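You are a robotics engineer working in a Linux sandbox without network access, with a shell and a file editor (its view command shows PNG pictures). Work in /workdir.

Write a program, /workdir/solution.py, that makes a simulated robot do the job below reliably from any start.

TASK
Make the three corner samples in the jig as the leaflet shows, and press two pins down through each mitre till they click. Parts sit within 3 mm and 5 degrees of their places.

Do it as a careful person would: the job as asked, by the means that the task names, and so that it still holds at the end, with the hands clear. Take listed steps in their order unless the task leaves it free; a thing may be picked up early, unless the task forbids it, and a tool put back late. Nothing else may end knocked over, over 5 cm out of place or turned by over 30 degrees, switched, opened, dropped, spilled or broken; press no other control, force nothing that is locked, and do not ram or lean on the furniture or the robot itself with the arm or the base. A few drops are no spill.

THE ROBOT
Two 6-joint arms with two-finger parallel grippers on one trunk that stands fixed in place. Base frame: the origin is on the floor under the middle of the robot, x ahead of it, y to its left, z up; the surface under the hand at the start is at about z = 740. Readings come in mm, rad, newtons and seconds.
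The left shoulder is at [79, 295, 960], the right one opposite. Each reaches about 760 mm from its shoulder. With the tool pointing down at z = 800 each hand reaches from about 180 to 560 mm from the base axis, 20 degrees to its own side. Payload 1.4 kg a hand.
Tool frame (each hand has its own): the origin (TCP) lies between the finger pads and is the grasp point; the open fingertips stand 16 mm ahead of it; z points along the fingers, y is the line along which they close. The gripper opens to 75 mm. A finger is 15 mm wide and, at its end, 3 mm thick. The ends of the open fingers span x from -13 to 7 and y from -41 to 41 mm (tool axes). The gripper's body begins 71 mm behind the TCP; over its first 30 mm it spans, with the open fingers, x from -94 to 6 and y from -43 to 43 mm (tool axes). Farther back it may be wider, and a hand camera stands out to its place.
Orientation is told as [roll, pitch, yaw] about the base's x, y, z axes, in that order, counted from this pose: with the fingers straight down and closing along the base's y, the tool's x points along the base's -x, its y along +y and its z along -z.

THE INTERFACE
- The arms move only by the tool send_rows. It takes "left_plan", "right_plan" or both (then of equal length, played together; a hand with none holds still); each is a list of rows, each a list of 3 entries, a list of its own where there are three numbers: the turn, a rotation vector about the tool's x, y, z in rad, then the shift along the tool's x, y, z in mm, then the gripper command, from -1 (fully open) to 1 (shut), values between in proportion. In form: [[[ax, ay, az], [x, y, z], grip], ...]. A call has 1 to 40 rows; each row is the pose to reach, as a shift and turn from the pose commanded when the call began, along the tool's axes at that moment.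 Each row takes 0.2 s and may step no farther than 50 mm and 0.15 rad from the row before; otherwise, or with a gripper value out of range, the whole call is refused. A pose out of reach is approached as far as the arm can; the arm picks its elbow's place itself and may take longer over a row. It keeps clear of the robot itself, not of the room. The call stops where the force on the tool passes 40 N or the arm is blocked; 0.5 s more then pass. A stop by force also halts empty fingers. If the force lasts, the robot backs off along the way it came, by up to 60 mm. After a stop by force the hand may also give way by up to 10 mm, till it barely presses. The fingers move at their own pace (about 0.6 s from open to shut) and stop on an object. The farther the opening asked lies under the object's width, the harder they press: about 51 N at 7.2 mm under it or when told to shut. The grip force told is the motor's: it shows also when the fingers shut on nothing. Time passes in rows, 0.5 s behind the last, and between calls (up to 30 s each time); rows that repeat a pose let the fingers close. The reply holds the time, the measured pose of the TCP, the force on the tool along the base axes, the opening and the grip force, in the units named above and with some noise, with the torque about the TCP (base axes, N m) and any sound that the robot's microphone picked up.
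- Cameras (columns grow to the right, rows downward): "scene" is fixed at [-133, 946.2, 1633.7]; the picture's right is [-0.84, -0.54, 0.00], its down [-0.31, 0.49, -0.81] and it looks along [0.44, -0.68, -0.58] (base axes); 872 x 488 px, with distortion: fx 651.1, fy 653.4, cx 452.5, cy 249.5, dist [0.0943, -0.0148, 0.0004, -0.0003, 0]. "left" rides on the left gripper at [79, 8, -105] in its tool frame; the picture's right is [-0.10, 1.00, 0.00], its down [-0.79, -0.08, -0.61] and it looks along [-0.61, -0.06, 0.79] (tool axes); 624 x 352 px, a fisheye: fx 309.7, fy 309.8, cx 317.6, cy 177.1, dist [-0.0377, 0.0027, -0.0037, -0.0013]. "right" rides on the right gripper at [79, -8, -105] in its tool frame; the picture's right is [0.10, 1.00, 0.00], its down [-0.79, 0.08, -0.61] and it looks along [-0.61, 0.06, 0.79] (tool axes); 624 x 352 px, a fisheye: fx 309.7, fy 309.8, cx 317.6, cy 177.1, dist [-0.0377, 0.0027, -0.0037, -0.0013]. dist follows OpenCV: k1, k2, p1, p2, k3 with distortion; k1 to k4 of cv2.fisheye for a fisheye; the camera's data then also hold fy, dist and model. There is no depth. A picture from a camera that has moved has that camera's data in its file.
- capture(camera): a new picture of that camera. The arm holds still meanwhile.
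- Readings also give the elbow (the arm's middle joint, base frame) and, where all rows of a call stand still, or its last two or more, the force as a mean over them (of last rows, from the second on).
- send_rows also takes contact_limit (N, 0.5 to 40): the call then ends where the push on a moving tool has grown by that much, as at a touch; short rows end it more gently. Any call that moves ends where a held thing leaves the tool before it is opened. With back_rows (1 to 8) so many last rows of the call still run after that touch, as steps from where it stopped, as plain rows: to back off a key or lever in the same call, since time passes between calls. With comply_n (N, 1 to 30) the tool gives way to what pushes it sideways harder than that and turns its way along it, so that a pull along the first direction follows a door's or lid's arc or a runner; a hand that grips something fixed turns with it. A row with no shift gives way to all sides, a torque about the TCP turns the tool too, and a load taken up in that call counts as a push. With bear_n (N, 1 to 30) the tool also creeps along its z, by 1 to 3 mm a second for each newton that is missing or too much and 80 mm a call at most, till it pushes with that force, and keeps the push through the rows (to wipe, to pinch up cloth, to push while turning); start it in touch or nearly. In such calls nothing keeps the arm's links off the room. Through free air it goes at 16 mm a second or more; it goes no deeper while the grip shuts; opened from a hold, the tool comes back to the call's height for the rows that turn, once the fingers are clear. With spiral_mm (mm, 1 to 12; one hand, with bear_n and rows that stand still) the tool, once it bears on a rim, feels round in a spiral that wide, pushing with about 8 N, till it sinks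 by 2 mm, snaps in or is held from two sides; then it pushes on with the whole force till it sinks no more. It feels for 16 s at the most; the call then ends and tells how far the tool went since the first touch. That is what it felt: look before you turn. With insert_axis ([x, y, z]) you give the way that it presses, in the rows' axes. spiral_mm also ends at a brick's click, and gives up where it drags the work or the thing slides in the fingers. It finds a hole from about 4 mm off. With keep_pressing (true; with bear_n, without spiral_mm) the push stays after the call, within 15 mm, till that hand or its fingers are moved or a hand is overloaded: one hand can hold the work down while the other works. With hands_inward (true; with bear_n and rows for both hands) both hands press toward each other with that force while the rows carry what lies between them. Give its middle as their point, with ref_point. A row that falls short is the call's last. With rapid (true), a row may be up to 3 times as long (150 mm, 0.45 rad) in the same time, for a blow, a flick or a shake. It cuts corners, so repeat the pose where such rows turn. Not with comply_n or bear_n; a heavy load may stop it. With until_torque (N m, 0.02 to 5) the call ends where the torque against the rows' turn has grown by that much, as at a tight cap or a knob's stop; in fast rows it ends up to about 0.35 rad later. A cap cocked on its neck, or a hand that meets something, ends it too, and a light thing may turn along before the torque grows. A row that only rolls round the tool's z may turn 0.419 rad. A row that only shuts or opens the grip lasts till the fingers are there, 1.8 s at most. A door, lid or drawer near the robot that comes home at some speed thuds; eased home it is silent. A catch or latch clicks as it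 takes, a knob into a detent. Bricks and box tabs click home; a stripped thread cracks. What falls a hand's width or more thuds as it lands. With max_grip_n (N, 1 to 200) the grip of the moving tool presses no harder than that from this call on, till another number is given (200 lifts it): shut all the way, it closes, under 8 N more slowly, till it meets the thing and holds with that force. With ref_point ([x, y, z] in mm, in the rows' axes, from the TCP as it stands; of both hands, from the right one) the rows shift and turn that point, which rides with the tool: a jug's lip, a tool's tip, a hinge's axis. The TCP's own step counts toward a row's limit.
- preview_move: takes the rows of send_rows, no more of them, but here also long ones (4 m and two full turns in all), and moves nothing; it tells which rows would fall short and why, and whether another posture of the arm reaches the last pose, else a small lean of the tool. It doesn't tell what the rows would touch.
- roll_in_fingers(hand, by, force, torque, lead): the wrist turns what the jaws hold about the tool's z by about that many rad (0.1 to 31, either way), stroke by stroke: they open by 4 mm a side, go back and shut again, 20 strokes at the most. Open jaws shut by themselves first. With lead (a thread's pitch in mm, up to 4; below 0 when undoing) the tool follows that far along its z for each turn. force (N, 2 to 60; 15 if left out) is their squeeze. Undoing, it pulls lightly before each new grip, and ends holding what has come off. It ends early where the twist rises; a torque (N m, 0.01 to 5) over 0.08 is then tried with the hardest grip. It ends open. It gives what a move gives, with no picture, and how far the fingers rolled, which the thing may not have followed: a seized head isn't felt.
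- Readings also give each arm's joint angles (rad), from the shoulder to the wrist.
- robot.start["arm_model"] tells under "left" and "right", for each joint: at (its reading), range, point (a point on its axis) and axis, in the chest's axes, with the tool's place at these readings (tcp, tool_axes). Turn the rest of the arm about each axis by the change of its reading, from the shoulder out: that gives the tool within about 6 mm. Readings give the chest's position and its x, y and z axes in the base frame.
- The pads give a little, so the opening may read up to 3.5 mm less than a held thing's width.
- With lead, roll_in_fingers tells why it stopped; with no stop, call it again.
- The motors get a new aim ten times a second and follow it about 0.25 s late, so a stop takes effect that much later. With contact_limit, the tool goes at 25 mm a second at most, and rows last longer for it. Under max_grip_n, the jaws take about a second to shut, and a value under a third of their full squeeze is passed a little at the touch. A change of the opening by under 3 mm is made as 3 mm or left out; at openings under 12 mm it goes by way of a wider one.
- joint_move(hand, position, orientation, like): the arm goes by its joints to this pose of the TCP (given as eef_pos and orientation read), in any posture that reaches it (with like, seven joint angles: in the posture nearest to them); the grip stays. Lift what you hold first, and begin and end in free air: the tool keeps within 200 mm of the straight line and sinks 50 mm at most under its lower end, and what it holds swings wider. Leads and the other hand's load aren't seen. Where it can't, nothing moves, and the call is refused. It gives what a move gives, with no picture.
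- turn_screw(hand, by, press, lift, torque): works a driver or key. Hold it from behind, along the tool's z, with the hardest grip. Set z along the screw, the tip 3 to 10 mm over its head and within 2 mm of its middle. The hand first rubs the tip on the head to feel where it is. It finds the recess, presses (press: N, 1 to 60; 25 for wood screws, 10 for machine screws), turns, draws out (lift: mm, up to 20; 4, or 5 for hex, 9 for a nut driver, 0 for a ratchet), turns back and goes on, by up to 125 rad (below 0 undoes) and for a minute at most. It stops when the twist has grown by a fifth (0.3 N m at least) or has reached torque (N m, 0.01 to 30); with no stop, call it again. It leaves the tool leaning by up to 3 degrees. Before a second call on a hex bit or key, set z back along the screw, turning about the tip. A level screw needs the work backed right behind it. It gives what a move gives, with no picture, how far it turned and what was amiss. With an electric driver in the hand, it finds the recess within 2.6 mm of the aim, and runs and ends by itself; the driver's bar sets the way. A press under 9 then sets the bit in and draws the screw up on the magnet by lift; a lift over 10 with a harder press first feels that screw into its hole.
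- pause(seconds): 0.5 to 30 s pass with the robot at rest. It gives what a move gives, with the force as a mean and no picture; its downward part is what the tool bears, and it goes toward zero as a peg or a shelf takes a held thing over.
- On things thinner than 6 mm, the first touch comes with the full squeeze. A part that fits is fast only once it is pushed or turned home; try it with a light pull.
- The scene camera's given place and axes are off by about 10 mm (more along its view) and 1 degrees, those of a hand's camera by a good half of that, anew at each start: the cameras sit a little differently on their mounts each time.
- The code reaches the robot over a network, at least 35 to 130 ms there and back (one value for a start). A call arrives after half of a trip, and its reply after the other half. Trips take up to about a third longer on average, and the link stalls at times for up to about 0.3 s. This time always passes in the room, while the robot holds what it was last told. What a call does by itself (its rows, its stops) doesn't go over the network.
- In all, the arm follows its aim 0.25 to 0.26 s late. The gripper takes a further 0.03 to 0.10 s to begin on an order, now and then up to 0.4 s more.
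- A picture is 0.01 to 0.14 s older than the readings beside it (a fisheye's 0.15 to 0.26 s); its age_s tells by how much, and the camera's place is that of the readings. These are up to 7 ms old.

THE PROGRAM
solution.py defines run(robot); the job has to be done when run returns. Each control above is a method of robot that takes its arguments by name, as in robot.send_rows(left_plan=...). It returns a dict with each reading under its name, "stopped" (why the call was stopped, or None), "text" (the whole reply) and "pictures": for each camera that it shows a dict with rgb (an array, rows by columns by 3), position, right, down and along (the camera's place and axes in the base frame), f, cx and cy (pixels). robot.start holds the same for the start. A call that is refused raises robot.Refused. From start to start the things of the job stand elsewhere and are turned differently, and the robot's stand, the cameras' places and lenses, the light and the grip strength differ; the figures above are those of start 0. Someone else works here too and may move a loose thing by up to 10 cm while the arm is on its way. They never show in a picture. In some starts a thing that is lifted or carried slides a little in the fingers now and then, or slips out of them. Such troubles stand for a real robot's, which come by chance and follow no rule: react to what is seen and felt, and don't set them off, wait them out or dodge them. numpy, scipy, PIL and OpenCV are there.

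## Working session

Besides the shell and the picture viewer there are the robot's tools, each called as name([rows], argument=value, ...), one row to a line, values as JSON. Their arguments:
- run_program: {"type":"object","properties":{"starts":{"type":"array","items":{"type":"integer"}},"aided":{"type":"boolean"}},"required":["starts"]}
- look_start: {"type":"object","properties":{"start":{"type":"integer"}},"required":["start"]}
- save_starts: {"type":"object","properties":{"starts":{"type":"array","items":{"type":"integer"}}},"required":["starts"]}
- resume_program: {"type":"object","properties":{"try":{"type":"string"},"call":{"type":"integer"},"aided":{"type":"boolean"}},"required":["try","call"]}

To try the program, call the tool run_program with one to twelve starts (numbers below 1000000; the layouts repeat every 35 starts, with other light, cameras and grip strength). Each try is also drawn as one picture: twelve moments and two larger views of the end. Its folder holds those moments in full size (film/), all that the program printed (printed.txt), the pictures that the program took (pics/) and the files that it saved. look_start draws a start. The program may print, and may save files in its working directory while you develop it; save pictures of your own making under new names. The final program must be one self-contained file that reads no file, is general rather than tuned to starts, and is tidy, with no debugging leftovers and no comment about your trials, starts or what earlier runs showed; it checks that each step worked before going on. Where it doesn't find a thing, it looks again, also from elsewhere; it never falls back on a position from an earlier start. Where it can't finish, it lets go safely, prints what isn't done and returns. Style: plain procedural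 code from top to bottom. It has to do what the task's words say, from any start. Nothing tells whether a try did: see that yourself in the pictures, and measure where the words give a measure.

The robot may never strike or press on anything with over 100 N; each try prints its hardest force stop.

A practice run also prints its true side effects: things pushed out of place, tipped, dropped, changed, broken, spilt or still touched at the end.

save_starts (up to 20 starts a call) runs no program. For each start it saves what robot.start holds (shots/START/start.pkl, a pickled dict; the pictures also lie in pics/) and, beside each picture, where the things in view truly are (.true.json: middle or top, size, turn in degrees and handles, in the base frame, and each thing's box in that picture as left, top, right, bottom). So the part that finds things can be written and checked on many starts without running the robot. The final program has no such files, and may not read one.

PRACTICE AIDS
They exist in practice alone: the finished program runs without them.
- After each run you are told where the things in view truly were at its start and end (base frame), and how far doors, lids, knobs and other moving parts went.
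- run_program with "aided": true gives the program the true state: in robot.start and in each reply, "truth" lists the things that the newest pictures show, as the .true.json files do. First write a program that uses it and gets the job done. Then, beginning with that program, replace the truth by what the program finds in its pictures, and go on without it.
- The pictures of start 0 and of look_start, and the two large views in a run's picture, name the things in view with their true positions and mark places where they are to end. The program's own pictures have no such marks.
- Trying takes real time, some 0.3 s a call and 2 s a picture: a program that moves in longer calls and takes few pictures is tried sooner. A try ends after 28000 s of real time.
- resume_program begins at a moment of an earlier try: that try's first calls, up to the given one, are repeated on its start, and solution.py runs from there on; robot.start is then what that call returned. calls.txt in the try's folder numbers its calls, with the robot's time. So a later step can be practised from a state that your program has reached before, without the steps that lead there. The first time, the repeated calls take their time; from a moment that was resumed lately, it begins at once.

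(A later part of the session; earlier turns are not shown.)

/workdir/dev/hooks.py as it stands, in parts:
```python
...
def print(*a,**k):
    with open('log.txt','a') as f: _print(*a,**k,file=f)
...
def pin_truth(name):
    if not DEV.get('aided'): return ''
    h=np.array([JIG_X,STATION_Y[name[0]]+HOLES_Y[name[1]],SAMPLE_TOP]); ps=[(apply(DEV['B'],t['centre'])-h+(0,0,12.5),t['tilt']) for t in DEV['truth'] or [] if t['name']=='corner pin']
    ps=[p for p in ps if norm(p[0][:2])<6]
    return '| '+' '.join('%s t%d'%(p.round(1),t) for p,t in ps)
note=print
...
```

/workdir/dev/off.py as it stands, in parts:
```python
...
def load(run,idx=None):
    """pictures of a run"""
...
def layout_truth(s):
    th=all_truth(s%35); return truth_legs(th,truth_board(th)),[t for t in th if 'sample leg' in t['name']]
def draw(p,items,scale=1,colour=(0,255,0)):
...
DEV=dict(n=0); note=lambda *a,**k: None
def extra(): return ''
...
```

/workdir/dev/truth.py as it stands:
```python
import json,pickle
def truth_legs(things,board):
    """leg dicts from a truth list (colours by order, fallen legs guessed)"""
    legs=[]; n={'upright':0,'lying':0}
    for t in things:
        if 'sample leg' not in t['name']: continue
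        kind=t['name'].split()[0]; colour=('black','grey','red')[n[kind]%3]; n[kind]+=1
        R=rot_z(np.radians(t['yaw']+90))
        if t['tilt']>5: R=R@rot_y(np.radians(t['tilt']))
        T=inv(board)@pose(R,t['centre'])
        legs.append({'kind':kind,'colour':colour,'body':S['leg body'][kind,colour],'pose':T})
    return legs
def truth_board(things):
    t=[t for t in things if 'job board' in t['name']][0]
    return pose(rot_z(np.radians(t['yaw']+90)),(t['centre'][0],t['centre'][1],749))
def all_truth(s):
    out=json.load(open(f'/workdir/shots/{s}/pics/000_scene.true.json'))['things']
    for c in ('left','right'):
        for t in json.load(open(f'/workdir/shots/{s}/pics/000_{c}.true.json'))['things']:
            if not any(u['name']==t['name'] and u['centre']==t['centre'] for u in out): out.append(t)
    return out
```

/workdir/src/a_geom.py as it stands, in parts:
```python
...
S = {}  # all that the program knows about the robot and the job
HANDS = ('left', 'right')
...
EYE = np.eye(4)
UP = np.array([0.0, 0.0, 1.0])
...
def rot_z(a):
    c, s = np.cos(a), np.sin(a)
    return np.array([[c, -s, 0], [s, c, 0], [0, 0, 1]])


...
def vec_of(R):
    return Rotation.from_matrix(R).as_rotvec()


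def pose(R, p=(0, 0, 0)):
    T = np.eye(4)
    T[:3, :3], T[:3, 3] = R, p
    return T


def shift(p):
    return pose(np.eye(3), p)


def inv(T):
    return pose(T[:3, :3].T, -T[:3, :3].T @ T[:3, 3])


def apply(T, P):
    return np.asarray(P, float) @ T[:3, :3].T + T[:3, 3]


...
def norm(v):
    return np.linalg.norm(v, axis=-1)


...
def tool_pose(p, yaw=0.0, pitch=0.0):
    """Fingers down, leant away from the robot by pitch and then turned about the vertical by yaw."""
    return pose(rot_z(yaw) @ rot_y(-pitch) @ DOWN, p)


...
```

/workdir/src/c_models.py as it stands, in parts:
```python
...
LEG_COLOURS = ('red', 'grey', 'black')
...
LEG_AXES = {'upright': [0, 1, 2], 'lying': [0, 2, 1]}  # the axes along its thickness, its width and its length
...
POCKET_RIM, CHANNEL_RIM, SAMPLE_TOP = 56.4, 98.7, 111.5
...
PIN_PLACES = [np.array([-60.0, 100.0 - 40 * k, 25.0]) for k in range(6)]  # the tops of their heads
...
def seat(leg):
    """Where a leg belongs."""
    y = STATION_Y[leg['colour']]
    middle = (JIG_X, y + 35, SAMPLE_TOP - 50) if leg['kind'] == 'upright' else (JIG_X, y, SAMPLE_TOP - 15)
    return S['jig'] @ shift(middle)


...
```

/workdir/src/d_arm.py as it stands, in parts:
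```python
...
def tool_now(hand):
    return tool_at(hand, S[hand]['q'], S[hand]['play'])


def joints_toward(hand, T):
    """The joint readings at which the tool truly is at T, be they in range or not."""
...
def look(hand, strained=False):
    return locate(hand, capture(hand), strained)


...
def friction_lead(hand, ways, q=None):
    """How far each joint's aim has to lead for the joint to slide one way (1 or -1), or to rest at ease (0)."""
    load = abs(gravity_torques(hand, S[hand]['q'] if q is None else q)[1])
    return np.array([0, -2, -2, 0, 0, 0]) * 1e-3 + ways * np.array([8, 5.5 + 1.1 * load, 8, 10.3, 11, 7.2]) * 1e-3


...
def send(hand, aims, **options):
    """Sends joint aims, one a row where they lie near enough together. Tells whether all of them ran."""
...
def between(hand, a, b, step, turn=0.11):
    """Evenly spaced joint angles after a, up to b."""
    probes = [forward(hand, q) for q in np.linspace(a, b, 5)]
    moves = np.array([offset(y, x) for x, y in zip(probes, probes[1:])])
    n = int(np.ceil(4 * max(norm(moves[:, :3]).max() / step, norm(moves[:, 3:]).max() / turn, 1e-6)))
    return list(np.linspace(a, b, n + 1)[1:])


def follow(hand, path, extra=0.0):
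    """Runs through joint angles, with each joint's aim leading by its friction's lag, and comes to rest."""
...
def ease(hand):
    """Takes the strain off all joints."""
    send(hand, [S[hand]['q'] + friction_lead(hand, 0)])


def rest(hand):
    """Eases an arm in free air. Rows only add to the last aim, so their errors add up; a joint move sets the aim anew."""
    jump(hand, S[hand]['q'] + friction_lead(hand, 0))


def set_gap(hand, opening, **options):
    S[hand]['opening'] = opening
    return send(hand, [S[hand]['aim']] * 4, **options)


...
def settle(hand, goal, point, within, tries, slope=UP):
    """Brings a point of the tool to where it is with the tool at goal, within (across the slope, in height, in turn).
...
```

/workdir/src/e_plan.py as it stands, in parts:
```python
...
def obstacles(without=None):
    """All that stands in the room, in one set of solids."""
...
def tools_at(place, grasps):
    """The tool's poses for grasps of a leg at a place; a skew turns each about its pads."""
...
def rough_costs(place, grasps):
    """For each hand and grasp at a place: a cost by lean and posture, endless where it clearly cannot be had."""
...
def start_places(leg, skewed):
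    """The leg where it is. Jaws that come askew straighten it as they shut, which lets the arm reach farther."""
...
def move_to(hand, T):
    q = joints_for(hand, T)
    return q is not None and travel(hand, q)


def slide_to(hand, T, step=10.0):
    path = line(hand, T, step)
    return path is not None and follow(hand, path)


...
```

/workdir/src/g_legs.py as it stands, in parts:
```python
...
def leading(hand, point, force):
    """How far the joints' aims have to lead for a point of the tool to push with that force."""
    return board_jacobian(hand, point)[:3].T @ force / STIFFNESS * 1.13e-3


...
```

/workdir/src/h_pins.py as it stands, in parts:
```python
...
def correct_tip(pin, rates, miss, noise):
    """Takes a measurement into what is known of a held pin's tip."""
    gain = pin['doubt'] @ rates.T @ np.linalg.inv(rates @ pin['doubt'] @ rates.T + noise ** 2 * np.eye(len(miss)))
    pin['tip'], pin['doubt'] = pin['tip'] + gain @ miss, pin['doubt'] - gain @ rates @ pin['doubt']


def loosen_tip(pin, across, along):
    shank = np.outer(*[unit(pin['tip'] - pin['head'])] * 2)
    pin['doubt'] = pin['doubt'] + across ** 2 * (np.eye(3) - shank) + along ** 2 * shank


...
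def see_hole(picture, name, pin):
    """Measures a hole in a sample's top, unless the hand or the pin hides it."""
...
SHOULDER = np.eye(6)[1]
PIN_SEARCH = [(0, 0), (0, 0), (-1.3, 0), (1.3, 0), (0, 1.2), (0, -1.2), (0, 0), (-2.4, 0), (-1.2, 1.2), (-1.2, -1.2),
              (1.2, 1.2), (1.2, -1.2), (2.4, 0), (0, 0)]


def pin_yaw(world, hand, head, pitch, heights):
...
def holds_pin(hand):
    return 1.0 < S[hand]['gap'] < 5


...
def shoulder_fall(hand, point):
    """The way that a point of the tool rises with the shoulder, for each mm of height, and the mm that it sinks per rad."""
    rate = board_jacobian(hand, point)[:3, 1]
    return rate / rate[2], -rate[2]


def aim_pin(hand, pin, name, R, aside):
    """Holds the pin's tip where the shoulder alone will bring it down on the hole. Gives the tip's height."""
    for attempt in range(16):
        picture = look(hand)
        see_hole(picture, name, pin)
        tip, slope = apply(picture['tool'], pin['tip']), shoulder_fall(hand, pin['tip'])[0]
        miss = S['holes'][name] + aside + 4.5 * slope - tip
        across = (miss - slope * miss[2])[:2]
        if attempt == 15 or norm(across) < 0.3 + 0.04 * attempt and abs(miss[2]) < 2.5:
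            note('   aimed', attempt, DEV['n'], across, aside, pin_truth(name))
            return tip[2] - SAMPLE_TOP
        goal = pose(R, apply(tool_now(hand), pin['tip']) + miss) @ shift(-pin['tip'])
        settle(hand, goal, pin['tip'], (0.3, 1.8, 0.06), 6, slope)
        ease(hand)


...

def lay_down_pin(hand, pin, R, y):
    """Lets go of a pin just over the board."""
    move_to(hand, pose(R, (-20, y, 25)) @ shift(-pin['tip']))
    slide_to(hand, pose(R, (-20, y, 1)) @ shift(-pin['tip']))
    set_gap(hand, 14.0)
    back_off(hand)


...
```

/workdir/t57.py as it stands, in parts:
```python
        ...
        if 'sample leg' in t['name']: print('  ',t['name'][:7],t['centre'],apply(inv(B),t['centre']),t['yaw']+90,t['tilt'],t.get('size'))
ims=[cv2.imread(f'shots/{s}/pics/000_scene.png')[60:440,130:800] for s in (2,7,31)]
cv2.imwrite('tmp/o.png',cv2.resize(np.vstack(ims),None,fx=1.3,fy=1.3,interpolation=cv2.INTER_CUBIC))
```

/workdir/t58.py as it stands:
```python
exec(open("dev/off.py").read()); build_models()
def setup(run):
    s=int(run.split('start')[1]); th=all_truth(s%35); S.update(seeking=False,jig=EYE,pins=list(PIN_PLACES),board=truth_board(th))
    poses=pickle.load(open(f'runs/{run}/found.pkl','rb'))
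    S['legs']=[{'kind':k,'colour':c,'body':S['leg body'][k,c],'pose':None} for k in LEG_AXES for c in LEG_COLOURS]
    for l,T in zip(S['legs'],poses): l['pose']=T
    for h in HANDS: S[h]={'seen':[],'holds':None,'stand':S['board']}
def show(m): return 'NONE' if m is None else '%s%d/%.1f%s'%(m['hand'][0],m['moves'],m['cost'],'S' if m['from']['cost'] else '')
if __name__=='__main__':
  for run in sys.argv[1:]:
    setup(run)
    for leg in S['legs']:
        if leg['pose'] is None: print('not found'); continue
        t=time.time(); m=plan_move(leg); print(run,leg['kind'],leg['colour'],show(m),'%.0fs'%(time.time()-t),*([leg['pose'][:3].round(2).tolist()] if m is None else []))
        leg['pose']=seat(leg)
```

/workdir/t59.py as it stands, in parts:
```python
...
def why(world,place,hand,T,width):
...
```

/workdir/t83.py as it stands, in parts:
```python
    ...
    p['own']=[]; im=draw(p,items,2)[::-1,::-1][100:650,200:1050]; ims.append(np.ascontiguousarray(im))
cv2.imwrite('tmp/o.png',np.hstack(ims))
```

```bash
cd /workdir && cat > tmp/ed.py <<'E'
s=open('/workdir/src/h_pins.py').read()
a=s.index('def aim_pin('); b=s.index('def lay_down_pin(')
new='''def aim_over(hand, point, R, name, aside, pin=None):
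    """Holds a point of the tool where the shoulder alone will bring it down on a hole. Gives its height, or None."""
    for attempt in range(10):
        picture = look(hand)
        if pin and not holds_pin(hand):
            break
        if pin:
            see_hole(picture, name, pin)
        place, slope = apply(picture['tool'], point), shoulder_fall(hand, point)[0]
        miss = S['holes'][name] + aside + 4.5 * slope - place
        across = (miss - slope * miss[2])[:2]
        if norm(across) < 0.4 + 0.08 * attempt and abs(miss[2]) < 2.5:
            note('   aimed', attempt, DEV['n'], across, aside, pin_truth(name))
            return place[2] - SAMPLE_TOP
        settle(hand, pose(R, apply(tool_now(hand), point) + miss) @ shift(-point), point, (0.35, 1.8, 0.06), 5, slope)
        rest(hand)
    note('   aimed X', DEV['n'], [0, 0])
    return None


def dip(hand, point, depth):
    """Lowers a point of the tool softly, by the shoulder alone."""
    start = S[hand]['q'] + friction_lead(hand, SHOULDER)
    parts = np.linspace(0, depth, int(depth / 1.5) + 2)
    send(hand, [start + SHOULDER * part / shoulder_fall(hand, point)[1] for part in parts])


def seen_over(hand, point, name):
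    """Where a point of the pushing tool is seen, counted from a hole."""
    return apply(look(hand, True)['tool'], point) - S['holes'][name]


def land(hand, point, name, height, level):
    """Lowers a point of the tool from a height till it rests, or is well under a level. Gives where it is seen then."""
    for _ in range(3):
        dip(hand, point, 4 + np.clip(height - level, 0, 9))
        place = seen_over(hand, point, name)
        note('   dip', DEV['n'], place, S[hand]['force'], pin_truth(name))
        if place[2] < level - 4 or place[2] > height - 0.8:
            break
        height = place[2]
    return place


def sink_pin(hand, pin, name, R):
    """Leads the pin on through the mitre with a light push, swaying it where it catches. Tells whether it sticks halfway
    down; a pin that has folded aside lets the fingers come lower than that."""
    T, head = pose(R, S['holes'][name]) @ shift(-pin['head']), seen_over(hand, pin['head'], name)
    for turn in range(18):
        if head[2] < 13.5 or head[2] > 20.5 and turn > 3 or not holds_pin(hand):
            break
        circle = [rot_z(2.1 * (turn + part)) @ (min(0.3 + 0.3 * turn, 3), 0, head[2] - 2) for part in (0.5, 1)]
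        follow(hand, [joints_toward(hand, shift(place) @ T) for place in circle],
               leading(hand, pin['head'], -(1 if head[2] > 20.5 else 2.5) * UP))
        head = seen_over(hand, pin['head'], name)
        note('   sink', turn, head, S[hand]['force'], pin_truth(name))
    return 9.3 < head[2] < 13.5 and holds_pin(hand)


def enter_hole(hand, pin, name, R, aside):
    """Brings the held pin halfway down its hole. Tells whether it got there; if not, it is lifted out again."""
    move_to(hand, pose(R, S['holes'][name] + 16 * UP) @ shift(-pin['tip']))
    height = aim_over(hand, pin['tip'], R, name, aside, pin)
    if height is not None and -9.5 < land(hand, pin['tip'], name, height, 0)[2] < -1.3 and sink_pin(hand, pin, name, R):
        return True
    tool = look(hand, True)['tool']
    depth = SAMPLE_TOP - apply(tool, pin['tip'])[2]
    if abs(depth) < 1.3:
        correct_tip(pin, tool[2:3, :3], np.array([depth]), 0.4)
    loosen_tip(pin, 0.8 + 0.3 * max(depth, 0), 0.1 + 0.15 * min(abs(depth), 4))
    ease(hand)
    slide_to(hand, shift((max(depth, 0) + 10) * UP) @ tool_now(hand), 3)
    return False


def push_down(hand, point, name, lowest, most):
    """Pushes harder and harder with a point of the tool, till it clicks or is as low as it can get. Gives its height."""
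    arm, lead, start = S[hand], leading(hand, point, -UP), tool_now(hand)
    q, top = joints_toward(hand, shift(-2 * UP) @ start), apply(start, point)[2] - SAMPLE_TOP
    for force in range(4, most + 1, 4):
        went = send(hand, between(hand, arm['aim'], q + lead * force, 6) + [q + lead * force])
        height = seen_over(hand, point, name)[2]
        note('   push', force, apply(DEV['T'], point) - S['holes'][name], arm['force'], arm['gap'], pin_truth(name), extra())
        if S['clicked'] or height < lowest or not went:
            break
    if went:
        send(hand, between(hand, arm['aim'], joints_toward(hand, shift((height - top) * UP) @ start), 20))
    ease(hand)
    return height


def press_pin(hand, name, height, R, aside):
    """Presses a pin that stands so high with the lowest edge of the shut fingertips, if that comes down on its head."""
    edge = np.array([np.clip(0.3 - 16 * R[2, 0], 0, 6), 0, 16])
    slide_to(hand, pose(R, S['holes'][name] + (height + 12) * UP) @ shift(-edge))
    set_gap(hand, 0.0)
    rest(hand)
    start = aim_over(hand, edge, R, name, aside + height * UP)
    if start is not None and norm((land(hand, edge, name, start, height) - aside)[:2]) < 1.7:
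        push_down(hand, edge, name, 0.6, 24)
    ease(hand)


def drive_pin(hand, pin, name, R, yaw, pitch):
    """Pushes an entered pin down by its head as far as the fingers let it, and presses it home. Tells whether it clicked."""
    ease(hand)
    T = pose(R, S['holes'][name] + seen_over(hand, pin['head'], name)[2] * UP) @ shift(-pin['head'])
    settle(hand, T, pin['head'], (0.6, 2, 0.05), 4)
    height = max(push_down(hand, pin['head'], name, 7.5, 16), 6)
    note('   after', DEV['n'], height, pin_truth(name))
    set_gap(hand, 12.0)
    for aside in PRESS_SEARCH:
        slide_to(hand, shift(8 * UP) @ tool_now(hand))
        if S['clicked']:
            break
        press_pin(hand, name, height, tool_pose(UP, yaw, pitch)[:3, :3], rot_z(yaw) @ (aside, 0, 0))
        note('   pressed', DEV['n'], S['clicked'], pin_truth(name))
    slide_to(hand, shift(14 * UP) @ tool_now(hand))
    return S['clicked']


'''
s=s[:a]+new+s[b:]
s=s.replace('''(2.4, 0), (0, 0)]
''','''(2.4, 0), (0, 0)]
PRESS_SEARCH = [0, 0, -1, 0, -2, 1, -1, 0]
''')
open('/workdir/src/h_pins.py','w').write(s)
E
python tmp/ed.py; cat > tmp/t.py <<'E'
exec(open('/workdir/dev/off.py').read())
print(tool_pose(UP,0.3,0.5)[:3,:3])
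E
python tmp/t.py; cat dev/lint.py | head -30
```

```text
[[-0.84 -0.3   0.46]
 [-0.26  0.96  0.14]
 [-0.48  0.   -0.88]]
import ast,builtins,sys,symtable
src=open('/workdir/solution.py').read()
if "truth.py" in src: src+='\n'+open('/workdir/dev/truth.py').read()
top=symtable.symtable(src,'s','exec')
known={s.get_name() for s in top.get_symbols() if s.is_assigned() or s.is_imported() or s.is_namespace()}|set(dir(builtins))
used=set()
def walk(t):
    for s in t.get_symbols():
        if s.is_referenced() and (s.is_global() or t is top):
            used.add(s.get_name())
            if s.get_name() not in known: print('undefined',s.get_name(),'in',t.get_name())
        if t is not top and t.get_type()=='function' and s.is_local() and not s.is_referenced() and not s.get_name().startswith(('_','.')) and len(sys.argv)>1:
            if not any(c.lookup(s.get_name()).is_free() for c in t.get_children() if s.get_name() in c.get_identifiers()): print('unused local',s.get_name(),'in',t.get_name())
    for c in t.get_children(): walk(c)
walk(top)
if len(sys.argv)>1: print('unused',sorted(known-used-set(dir(builtins))))
```

```bash
cd /workdir && sed -i 's/\[:2\]) < 1.7:/[:2]) < 2:/' src/h_pins.py && time python t59.py; grep -n "^upright\|^lying\| found" runs/033_start176/log.txt runs/033_start193/log.txt | cut -c14-170
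```

```text
021_start72 upright black [[0.0, -0.92, 0.39, 202.05], [-0.0, 0.39, 0.92, 125.04], [-1.0, -0.0, 0.0, 0.0]]
  4.4 2 {'finger': 1, 'housing': 1} {'finger': np.float64(-1.3), 'housing': np.float64(-17.3)}
  6.4 2 {'finger': 1, 'housing': 1} {'finger': np.float64(-0.2), 'housing': np.float64(-21.7)}
  6.8 3 {'reach': 3} {}
  6.8 2 {'way': 1, 'reach': 1} {}
021_start72 lying black [[-0.0, -0.07, 1.0, 195.09], [0.0, -1.0, -0.07, -367.09], [1.0, 0.0, 0.0, 0.0]]
  4.4 8 {'finger': 6, 'way': 2} {'finger': np.float64(0.3)}
  6.4 8 {'finger': 8} {'finger': np.float64(0.4)}
  6.4 1 {'finger': 1} {'finger': np.float64(-1.7)}
  4.0 19 {'finger': 18, 'reach': 1} {'finger': np.float64(-0.9)}
  5.1 16 {'finger': 10, 'back': 2, 'way': 1, 'reach': 3} {'finger': np.float64(-1.4)}
  5.1 20 {'finger': 19, 'way': 1} {'finger': np.float64(-1.4)}
  6.8 1 {'way': 1} {}
  6.8 16 {'finger': 15, 'back': 1} {'finger': np.float64(-2.6)}
021_start77 lying black [[-0.98, 0.19, -0.0, 148.73], [-0.19, -0.98, 0.0, -76.19], [-0.0, 0.0, 1.0, 15.0]]
  4.4 11 {'arm': 5, 'finger': 5, 'reach': 1} {'finger': np.float64(-3.7)}
  6.4 16 {'finger': 14, 'arm': 2} {'finger': np.float64(-5.3)}
  6.4 19 {'finger': 8, 'housing': 1, 'way': 3, 'reach': 7} {'finger': np.float64(-0.0), 'housing': np.float64(-6.2)}
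  4.0 18 {'arm': 9, 'finger': 7, 'way': 2} {'finger': np.float64(-0.9)}
  5.1 22 {'arm': 7, 'finger': 13, 'reach': 2} {'finger': np.float64(-8.1)}
  5.1 86 {'finger': 33, 'housing': 26, 'arm': 22, 'way': 1, 'reach': 4} {'finger': np.float64(0.9), 'housing': np.float64(-1.9)}
  6.8 67 {'arm': 37, 'finger': 16, 'way': 9, 'reach': 5} {'finger': np.float64(-6.3)}
  6.8 35 {'finger': 31, 'arm': 4} {'finger': np.float64(-3.7)}
  6.8 12 {'arm': 9, 'finger': 1, 'way': 2} {'finger': np.float64(-4.4)}
  6.0 218 {'finger': 91, 'arm': 59} {'finger': np.float64(-3.8)}
  6.7 231 {'arm': 55, 'finger': 95} {'finger': np.float64(-1.5)}
  6.7 209 {'finger': 64, 'arm': 86} {'finger': np.float64(-7.7)}
  7.9 191 {'finger': 69, 'arm': 81} {'finger': np.float64(-0.3)}
  7.9 101 {'arm': 42, 'finger': 40, 'way': 12, 'reach': 7} {'finger': np.float64(-6.8)}
  7.9 3 {'finger': 1, 'arm': 2} {'finger': np.float64(-0.8)}
021_start101 upright grey [[-0.0, -0.74, 0.67, 222.64], [-0.0, -0.67, -0.74, 292.51], [1.0, -0.0, 0.0, 0.0]]
021_start101 lying red [[-0.0, 0.01, 1.0, 46.68], [0.0, 1.0, -0.01, -338.95], [-1.0, 0.0, -0.0, 9.0]]
  0.0 70 {'finger': 45, 'arm': 12, 'back': 9, 'reach': 4} {'finger': np.float64(-3.2)}
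  4.4 70 {'finger': 46, 'arm': 10, 'way': 1, 'back': 1, 'reach': 12} {'finger': np.float64(-2.8)}
  4.4 28 {'back': 21, 'reach': 7} {}
  6.4 28 {'finger': 24, 'way': 2, 'reach': 2} {'finger': np.float64(-3.7)}
  6.4 76 {'finger': 64, 'back': 8, 'reach': 4} {'finger': np.float64(-1.9)}
  5.1 22 {'arm': 6, 'finger': 3, 'back': 13} {'finger': np.float64(-4.5)}
  6.8 14 {'finger': 14} {'finger': np.float64(-4.5)}
  4.0 112 {'finger': 94, 'arm': 6, 'back': 6, 'reach': 6} {'finger': np.float64(-2.1)}
  5.1 72 {'finger': 62, 'back': 2, 'reach': 8} {'finger': np.float64(-3.0)}
  5.1 126 {'finger': 120, 'arm': 6} {'finger': np.float64(-2.3)}
  6.8 36 {'finger': 35, 'way': 1} {'finger': np.float64(-3.5)}
  6.8 102 {'finger': 94, 'back': 4, 'reach': 4} {'finger': np.float64(-3.0)}
  6.0 108 {'finger': 99, 'back': 4, 'reach': 5} {'finger': np.float64(-4.1)}
  6.7 73 {'finger': 65, 'back': 2, 'reach': 6} {'finger': np.float64(-4.2)}
  6.7 111 {'finger': 103, 'arm': 7, 'back': 1} {'finger': np.float64(-4.2)}
  7.9 39 {'finger': 39} {'finger': np.float64(-4.1)}
  7.9 104 {'finger': 88, 'arm': 8, 'back': 2, 'reach': 6} {'finger': np.float64(-4.1)}
t176/log.txt:1: found 1 14 missing [('upright', 'red'), ('upright', 'grey')]
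t176/log.txt:2: found 1 17 missing [('upright', 'grey')]
t176/log.txt:3: found 0.7 19 missing [('upright', 'grey')]
t176/log.txt:4: found 0.5 23 missing [('upright', 'grey')]
t176/log.txt:5: found 0.2 26 missing [('upright', 'grey')]
t176/log.txt:6: found 0 30 missing [('upright', 'grey')]
t176/log.txt:7: found 0 34 missing [('upright', 'grey')]
t176/log.txt:8:upright red t 316 right n1 c4.8 w18 skew0.0 from [-101.   -1.   81.] [-0.16  0.07 -0.98] to [ 60. -82. 112.] [ 0.    0.17 -0.98] seat0.0
t176/log.txt:19: found 1 48 missing []
t176/log.txt:20:upright grey t 393 None
t176/log.txt:21:upright black t 393 left n1 c4.0 w18 skew0.0 from [-150.  201.   60.] [-0.04 -0.34 -0.94] to [ 60. 166.  92.] [ 0.   -0.34 -0.94] seat0.0
t176/log.txt:32:upright grey t 434 None
t176/log.txt:33:lying red t 434 right n1 c4.7 w18 skew0.0 from [ -93. -162.   36.] [ 0.  0. -1.] to [  57. -126.  124.] [ 0.1 -0.  -1. ] seat1.2
t176/log.txt:49:lying black t 474 right n2 c8.5 w18 skew0.0 from [-120. -263.   28.] [ 0. -0. -1.] to [-120.   -0.   28.] [ 0.  0. -1.] rest
t176/log.txt:57:lying black t 500 left n1 c5.5 w18 skew0.0 from [-146.   27.   34.] [ 0.43 -0.48 -0.77] to [ 60. 162. 115.] [ 0.   -0.64 -0.77] seat0.0
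t193/log.txt:1: found 1 14 missing []
t193/log.txt:2:upright red t 63 None
t193/log.txt:3:upright grey t 63 left n1 c5.4 w30 skew0.0 from [-21.  12.  69.] [ 0.51 -0.39 -0.77] to [ 56.  35. 111.] [ 0.64  0.   -0.77] seat0.6
t193/log.txt:13:upright black t 113 left n2 c8.2 w18 skew0.0 from [-138.  359.   61.] [ 0. -0. -1.] to [-119.   61.   61.] [ 0.  0. -1.] rest
t193/log.txt:22:upright black t 142 left n1 c5.2 w30 skew0.0 from [-127.   64.   70.] [ 0.43 -0.25 -0.87] to [ 53. 160. 112.] [ 0.5   0.   -0.87] seat0.6
t193/log.txt:33:upright red t 171 None
t193/log.txt:34:lying grey t 171 right n1 c9.1 w18 skew0.0 from [ -65. -405.   36.] [-0.17 -0.03 -0.98] to [ 54. -42. 123.] [ 0.24  0.17 -0.96] seat2.9
t193/log.txt:50:lying black t 229 right n2 c11.8 w18 skew0.0 from [ 130. -369.   26.] [ 0.33 -0.55 -0.77] to [-123.  174.   26.] [ 0.31  0.56 -0.77] rest
t193/log.txt:58:lying black t 272 left n1 c7.0 w18 skew0.0 from [-128.  162.   36.] [ 0.09  0.15 -0.98] to [ 54. 147. 123.] [ 0.24 -0.17 -0.96] seat2.9
t193/log.txt:60: found 1 50 missing []
t193/log.txt:61:lying black t 325 left n2 c13.4 w30 skew0.0 from [-66. 148.  20.] [ 0.35  0.54 -0.77] to [-120.  131.   52.] [-0.   -0.77 -0.64] rest
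t193/log.txt:70:lying black t 352 left n1 c7.8 w18 skew0.0 from [-140.  119.   46.] [ 0.87  0.02 -0.5 ] to [ 55. 121. 122.] [ 0.17 -0.5  -0.85] seat2.3
real	0m13.527s
user	0m13.323s
sys	0m0.100s
```

```bash
cd /workdir && cat > t86.py <<'E'
exec(open('/workdir/dev/off.py').read())
ims=[]
for s in map(int,sys.argv[1:]):
    im=cv2.imread(f'shots/{s}/pics/000_scene.png'); th=all_truth(s); B=truth_board(th); print(s,B[:2,3],np.degrees(vec_of(B[:3,:3])[2]).round())
    for t in th:
        if 'sample leg' in t['name']: print('   ',t['name'][:7],apply(inv(B),t['centre']).round(),t['yaw'],t['tilt'])
    im=cv2.resize(im[60:420,130:730],None,fx=1.4,fy=1.4,interpolation=cv2.INTER_CUBIC); cv2.putText(im,str(s),(5,20),0,0.8,(0,255,255),2); ims.append(im)
ims+=[np.zeros_like(ims[0])]*(len(ims)%2)
cv2.imwrite('tmp/o.png',np.vstack([np.hstack(ims[k:k+2]) for k in range(0,len(ims),2)]))
E
python t86.py 1 2 7 18 31
```

```text
1 [480. -82.] 0.0
    upright [-151.  194.   50.] -96.0 0
    lying s [-120. -263.   15.] 41.0 0
    upright [202. 158.  35.] 89.0 41
    lying s [-158.  107.   15.] 73.0 0
    upright [-95.  -4.  50.] -22.0 0
    lying s [ -94. -162.   15.] -41.0 0
2 [430. -82.] 0.0
    upright [202. 125.   0.] -23.0 90
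    lying s [ 195. -367.    0.] 86.0 90
    upright [-19.  53.  50.] -166.0 0
    lying s [-153.  -52.   15.] 141.0 0
    upright [ 44. 314.  50.] 146.0 0
    lying s [136. -92.  15.] 99.0 0
7 [480.  18.] 0.0
    upright [-83. 265.  50.] -172.0 0
    lying s [148. -76.  15.] 101.0 0
    upright [135. 170.  50.] 90.0 0
    lying s [-130.  -75.   15.] 138.0 0
    upright [158. 124.  50.] 116.0 0
    lying s [-135. -284.   15.] 104.0 0
18 [530.  18.] 0.0
    upright [-138.  360.   50.] 79.0 0
    lying s [ 133. -375.   15.] -60.0 0
    upright [-17.   9.  50.] -128.0 0
    lying s [-108. -412.   15.] 8.0 0
    upright [144.  89.  50.] 63.0 0
    lying s [-137.  -62.   15.] -100.0 0
31 [530. -82.] 0.0
    upright [-151.  128.   50.] -88.0 0
    lying s [ 113. -400.   15.] -17.0 0
    upright [222. 292.   0.] 42.0 90
    lying s [-127. -252.   15.] 36.0 0
    upright [-121.  502.    5.] -19.0 87
    lying s [  47. -339.    9.] -90.0 90
```

View /workdir/tmp/o.png

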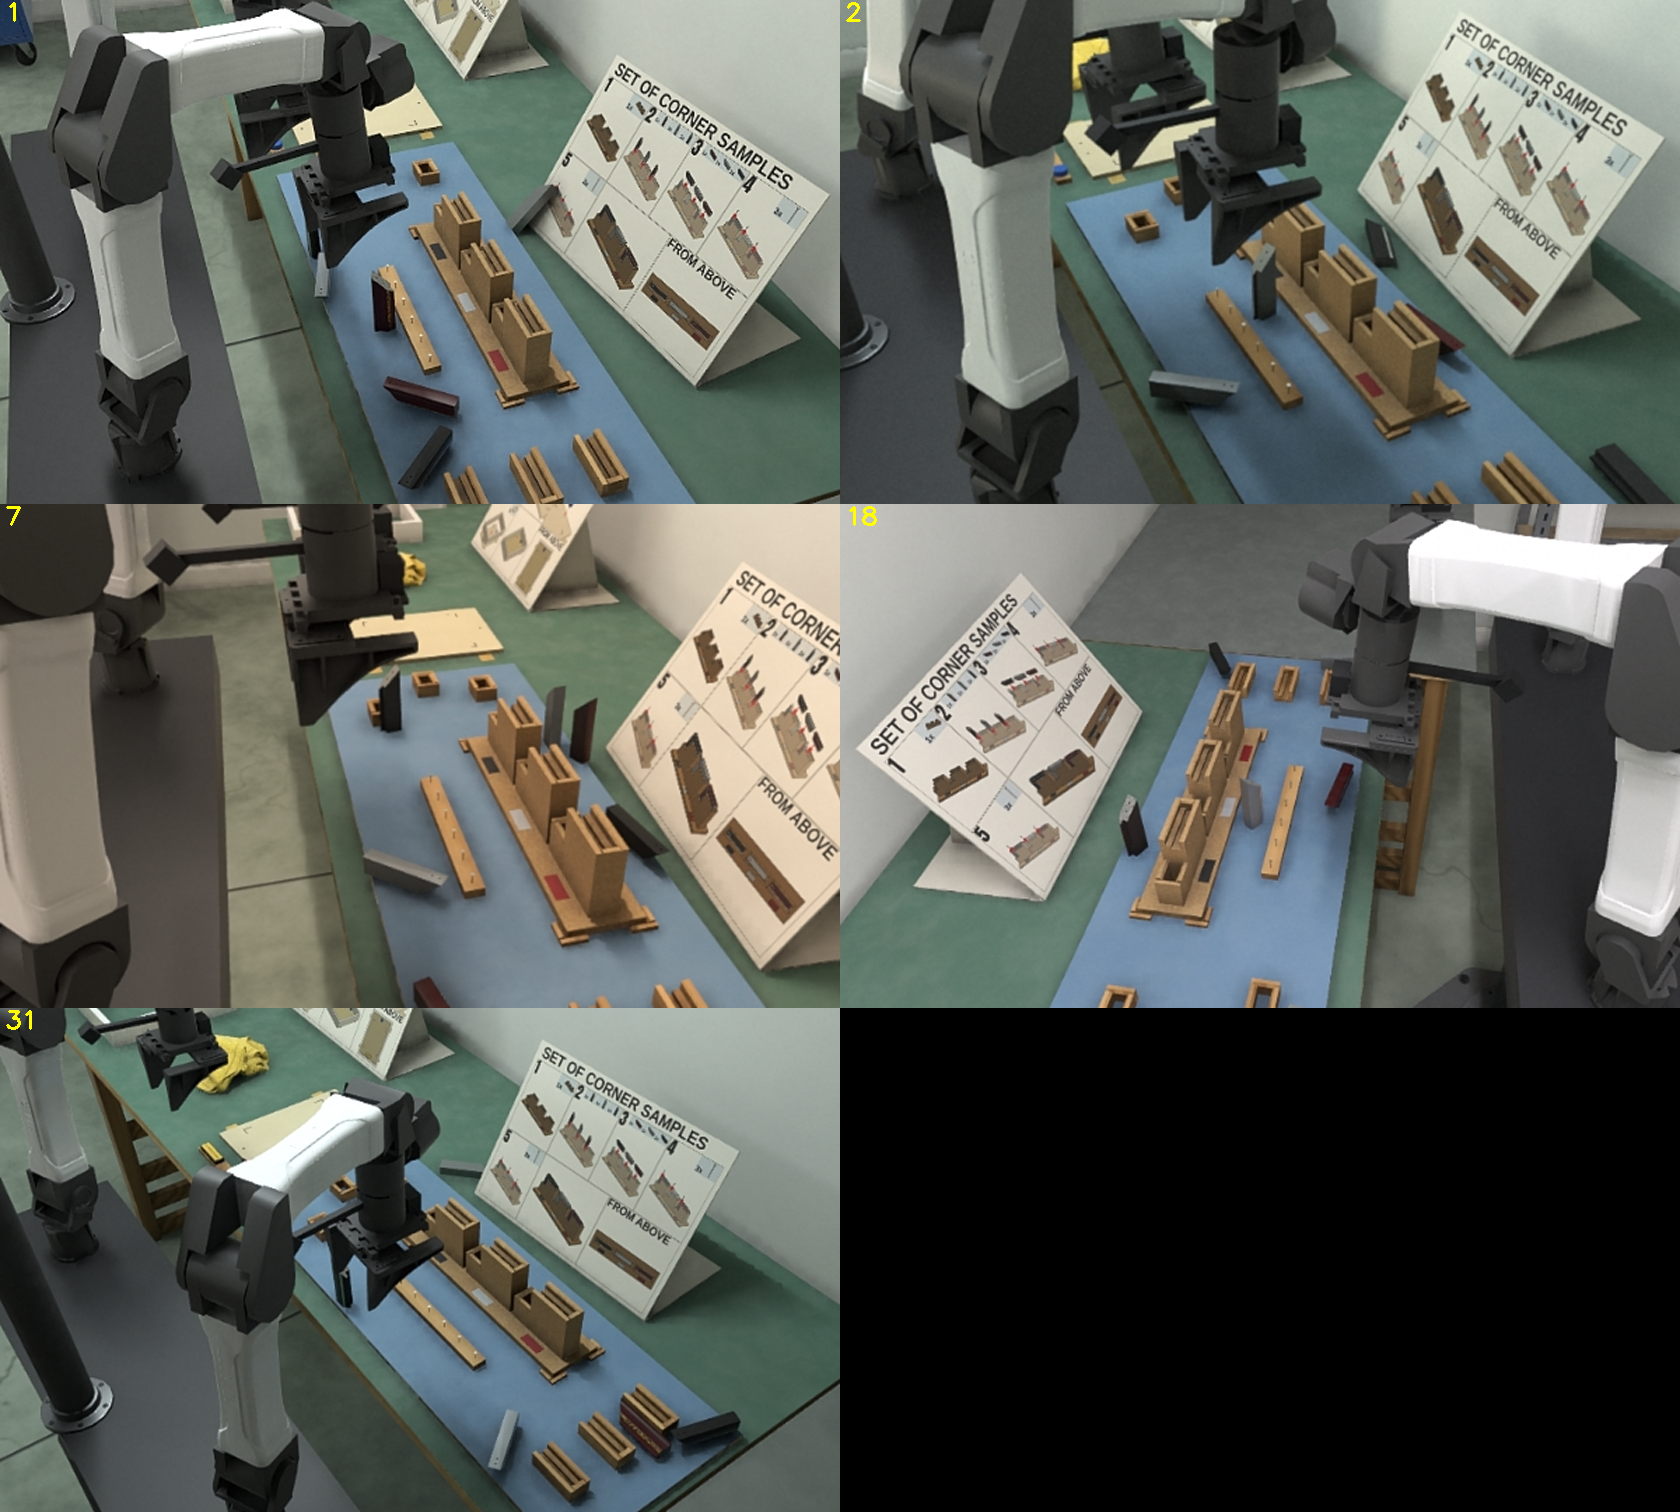

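```bash
cd /workdir && cat > t87.py <<'E'
exec(open("t59.py").read().split("for run,i in")[0])
def case(name):
    run,i=name
    if os.path.exists(f'runs/{run}/found.pkl'): setup(run)
    else:
        s=int(run.split('start')[1]); th=all_truth(s%35); S.update(seeking=False,jig=EYE,pins=list(PIN_PLACES),board=truth_board(th))
        fs=sorted(glob.glob(f'runs/{run}/c0[0-9][0-9].pkl')); S['legs']=[{'kind':k,'colour':c,'body':S['leg body'][k,c],'pose':None} for k in LEG_AXES for c in LEG_COLOURS]
        for f in fs[:60]:
            for l,(k,c,T) in zip(S['legs'],pickle.load(open(f,'rb'))['legs']):
                if l['pose'] is None: l['pose']=T
        for h in HANDS: S[h]={'seen':[],'holds':None,'stand':S['board']}
    for l in S['legs'][:i]: l['pose']=seat(l)
    return S['legs'][i]
CASES=[('033_start193',0),('033_start176',1),('021_start72',2),('021_start72',5),('021_start77',5),('021_start101',1),('021_start101',3)]
if __name__=='__main__':
 for name in CASES[:2]:
    leg=case(name); G=S['grasps'][leg['kind']]; world=obstacles(leg); print(name,leg['kind'],leg['colour'],leg['pose'][:3].round(2).tolist())
    for place in start_places(leg,True):
        c=rough_costs(place,G); ok=np.nonzero(np.isfinite(c))[0]; res=[]
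        for j in ok[np.argsort(c[ok])][:150]:
            k,g=divmod(j,len(G['cost'])); res.append(why(world,place,HANDS[k],tools_at(place,G['pose'][g]),G['width'][g]))
        if len(ok): print('  %.1f'%place['cost'],len(ok),dict(Counter(r[0] for r in res)),{n:round(float(max(r[1] for r in res if r[0]==n)),1) for n in ('finger','housing') if any(r[0]==n for r in res)})
E
python t87.py
```

```text
('033_start193', 0) upright red [[-0.88, -0.48, -0.0, 144.14], [0.48, -0.88, 0.0, 89.48], [-0.0, 0.0, 1.0, 50.0]]
  0.0 20 {'finger': 17, 'housing': 3} {'finger': 0.3, 'housing': -1.8}
  4.4 16 {'finger': 10, 'housing': 5, 'ok': 1} {'finger': -5.1, 'housing': -0.3}
  4.4 21 {'finger': 18, 'arm': 1, 'way': 1, 'reach': 1} {'finger': -3.2}
  6.4 16 {'finger': 8, 'housing': 4, 'ok': 1, 'arm': 2, 'way': 1} {'finger': -3.9, 'housing': -0.4}
  6.4 41 {'arm': 13, 'finger': 21, 'housing': 1, 'way': 2, 'reach': 4} {'finger': -3.2, 'housing': -19.7}
('033_start176', 1) upright grey [[-0.75, -0.01, 0.66, 202.28], [0.01, -1.0, -0.01, 158.07], [0.66, -0.0, 0.75, 33.43]]
  0.0 14 {'housing': 13, 'reach': 1} {'housing': -12.0}
  4.4 9 {'housing': 8, 'way': 1} {'housing': -15.8}
  4.4 15 {'housing': 15} {'housing': -8.6}
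  6.4 1 {'housing': 1} {'housing': -19.9}
  6.4 15 {'ok': 9, 'housing': 1, 'finger': 4, 'way': 1} {'finger': 0.9, 'housing': -3.3}
```

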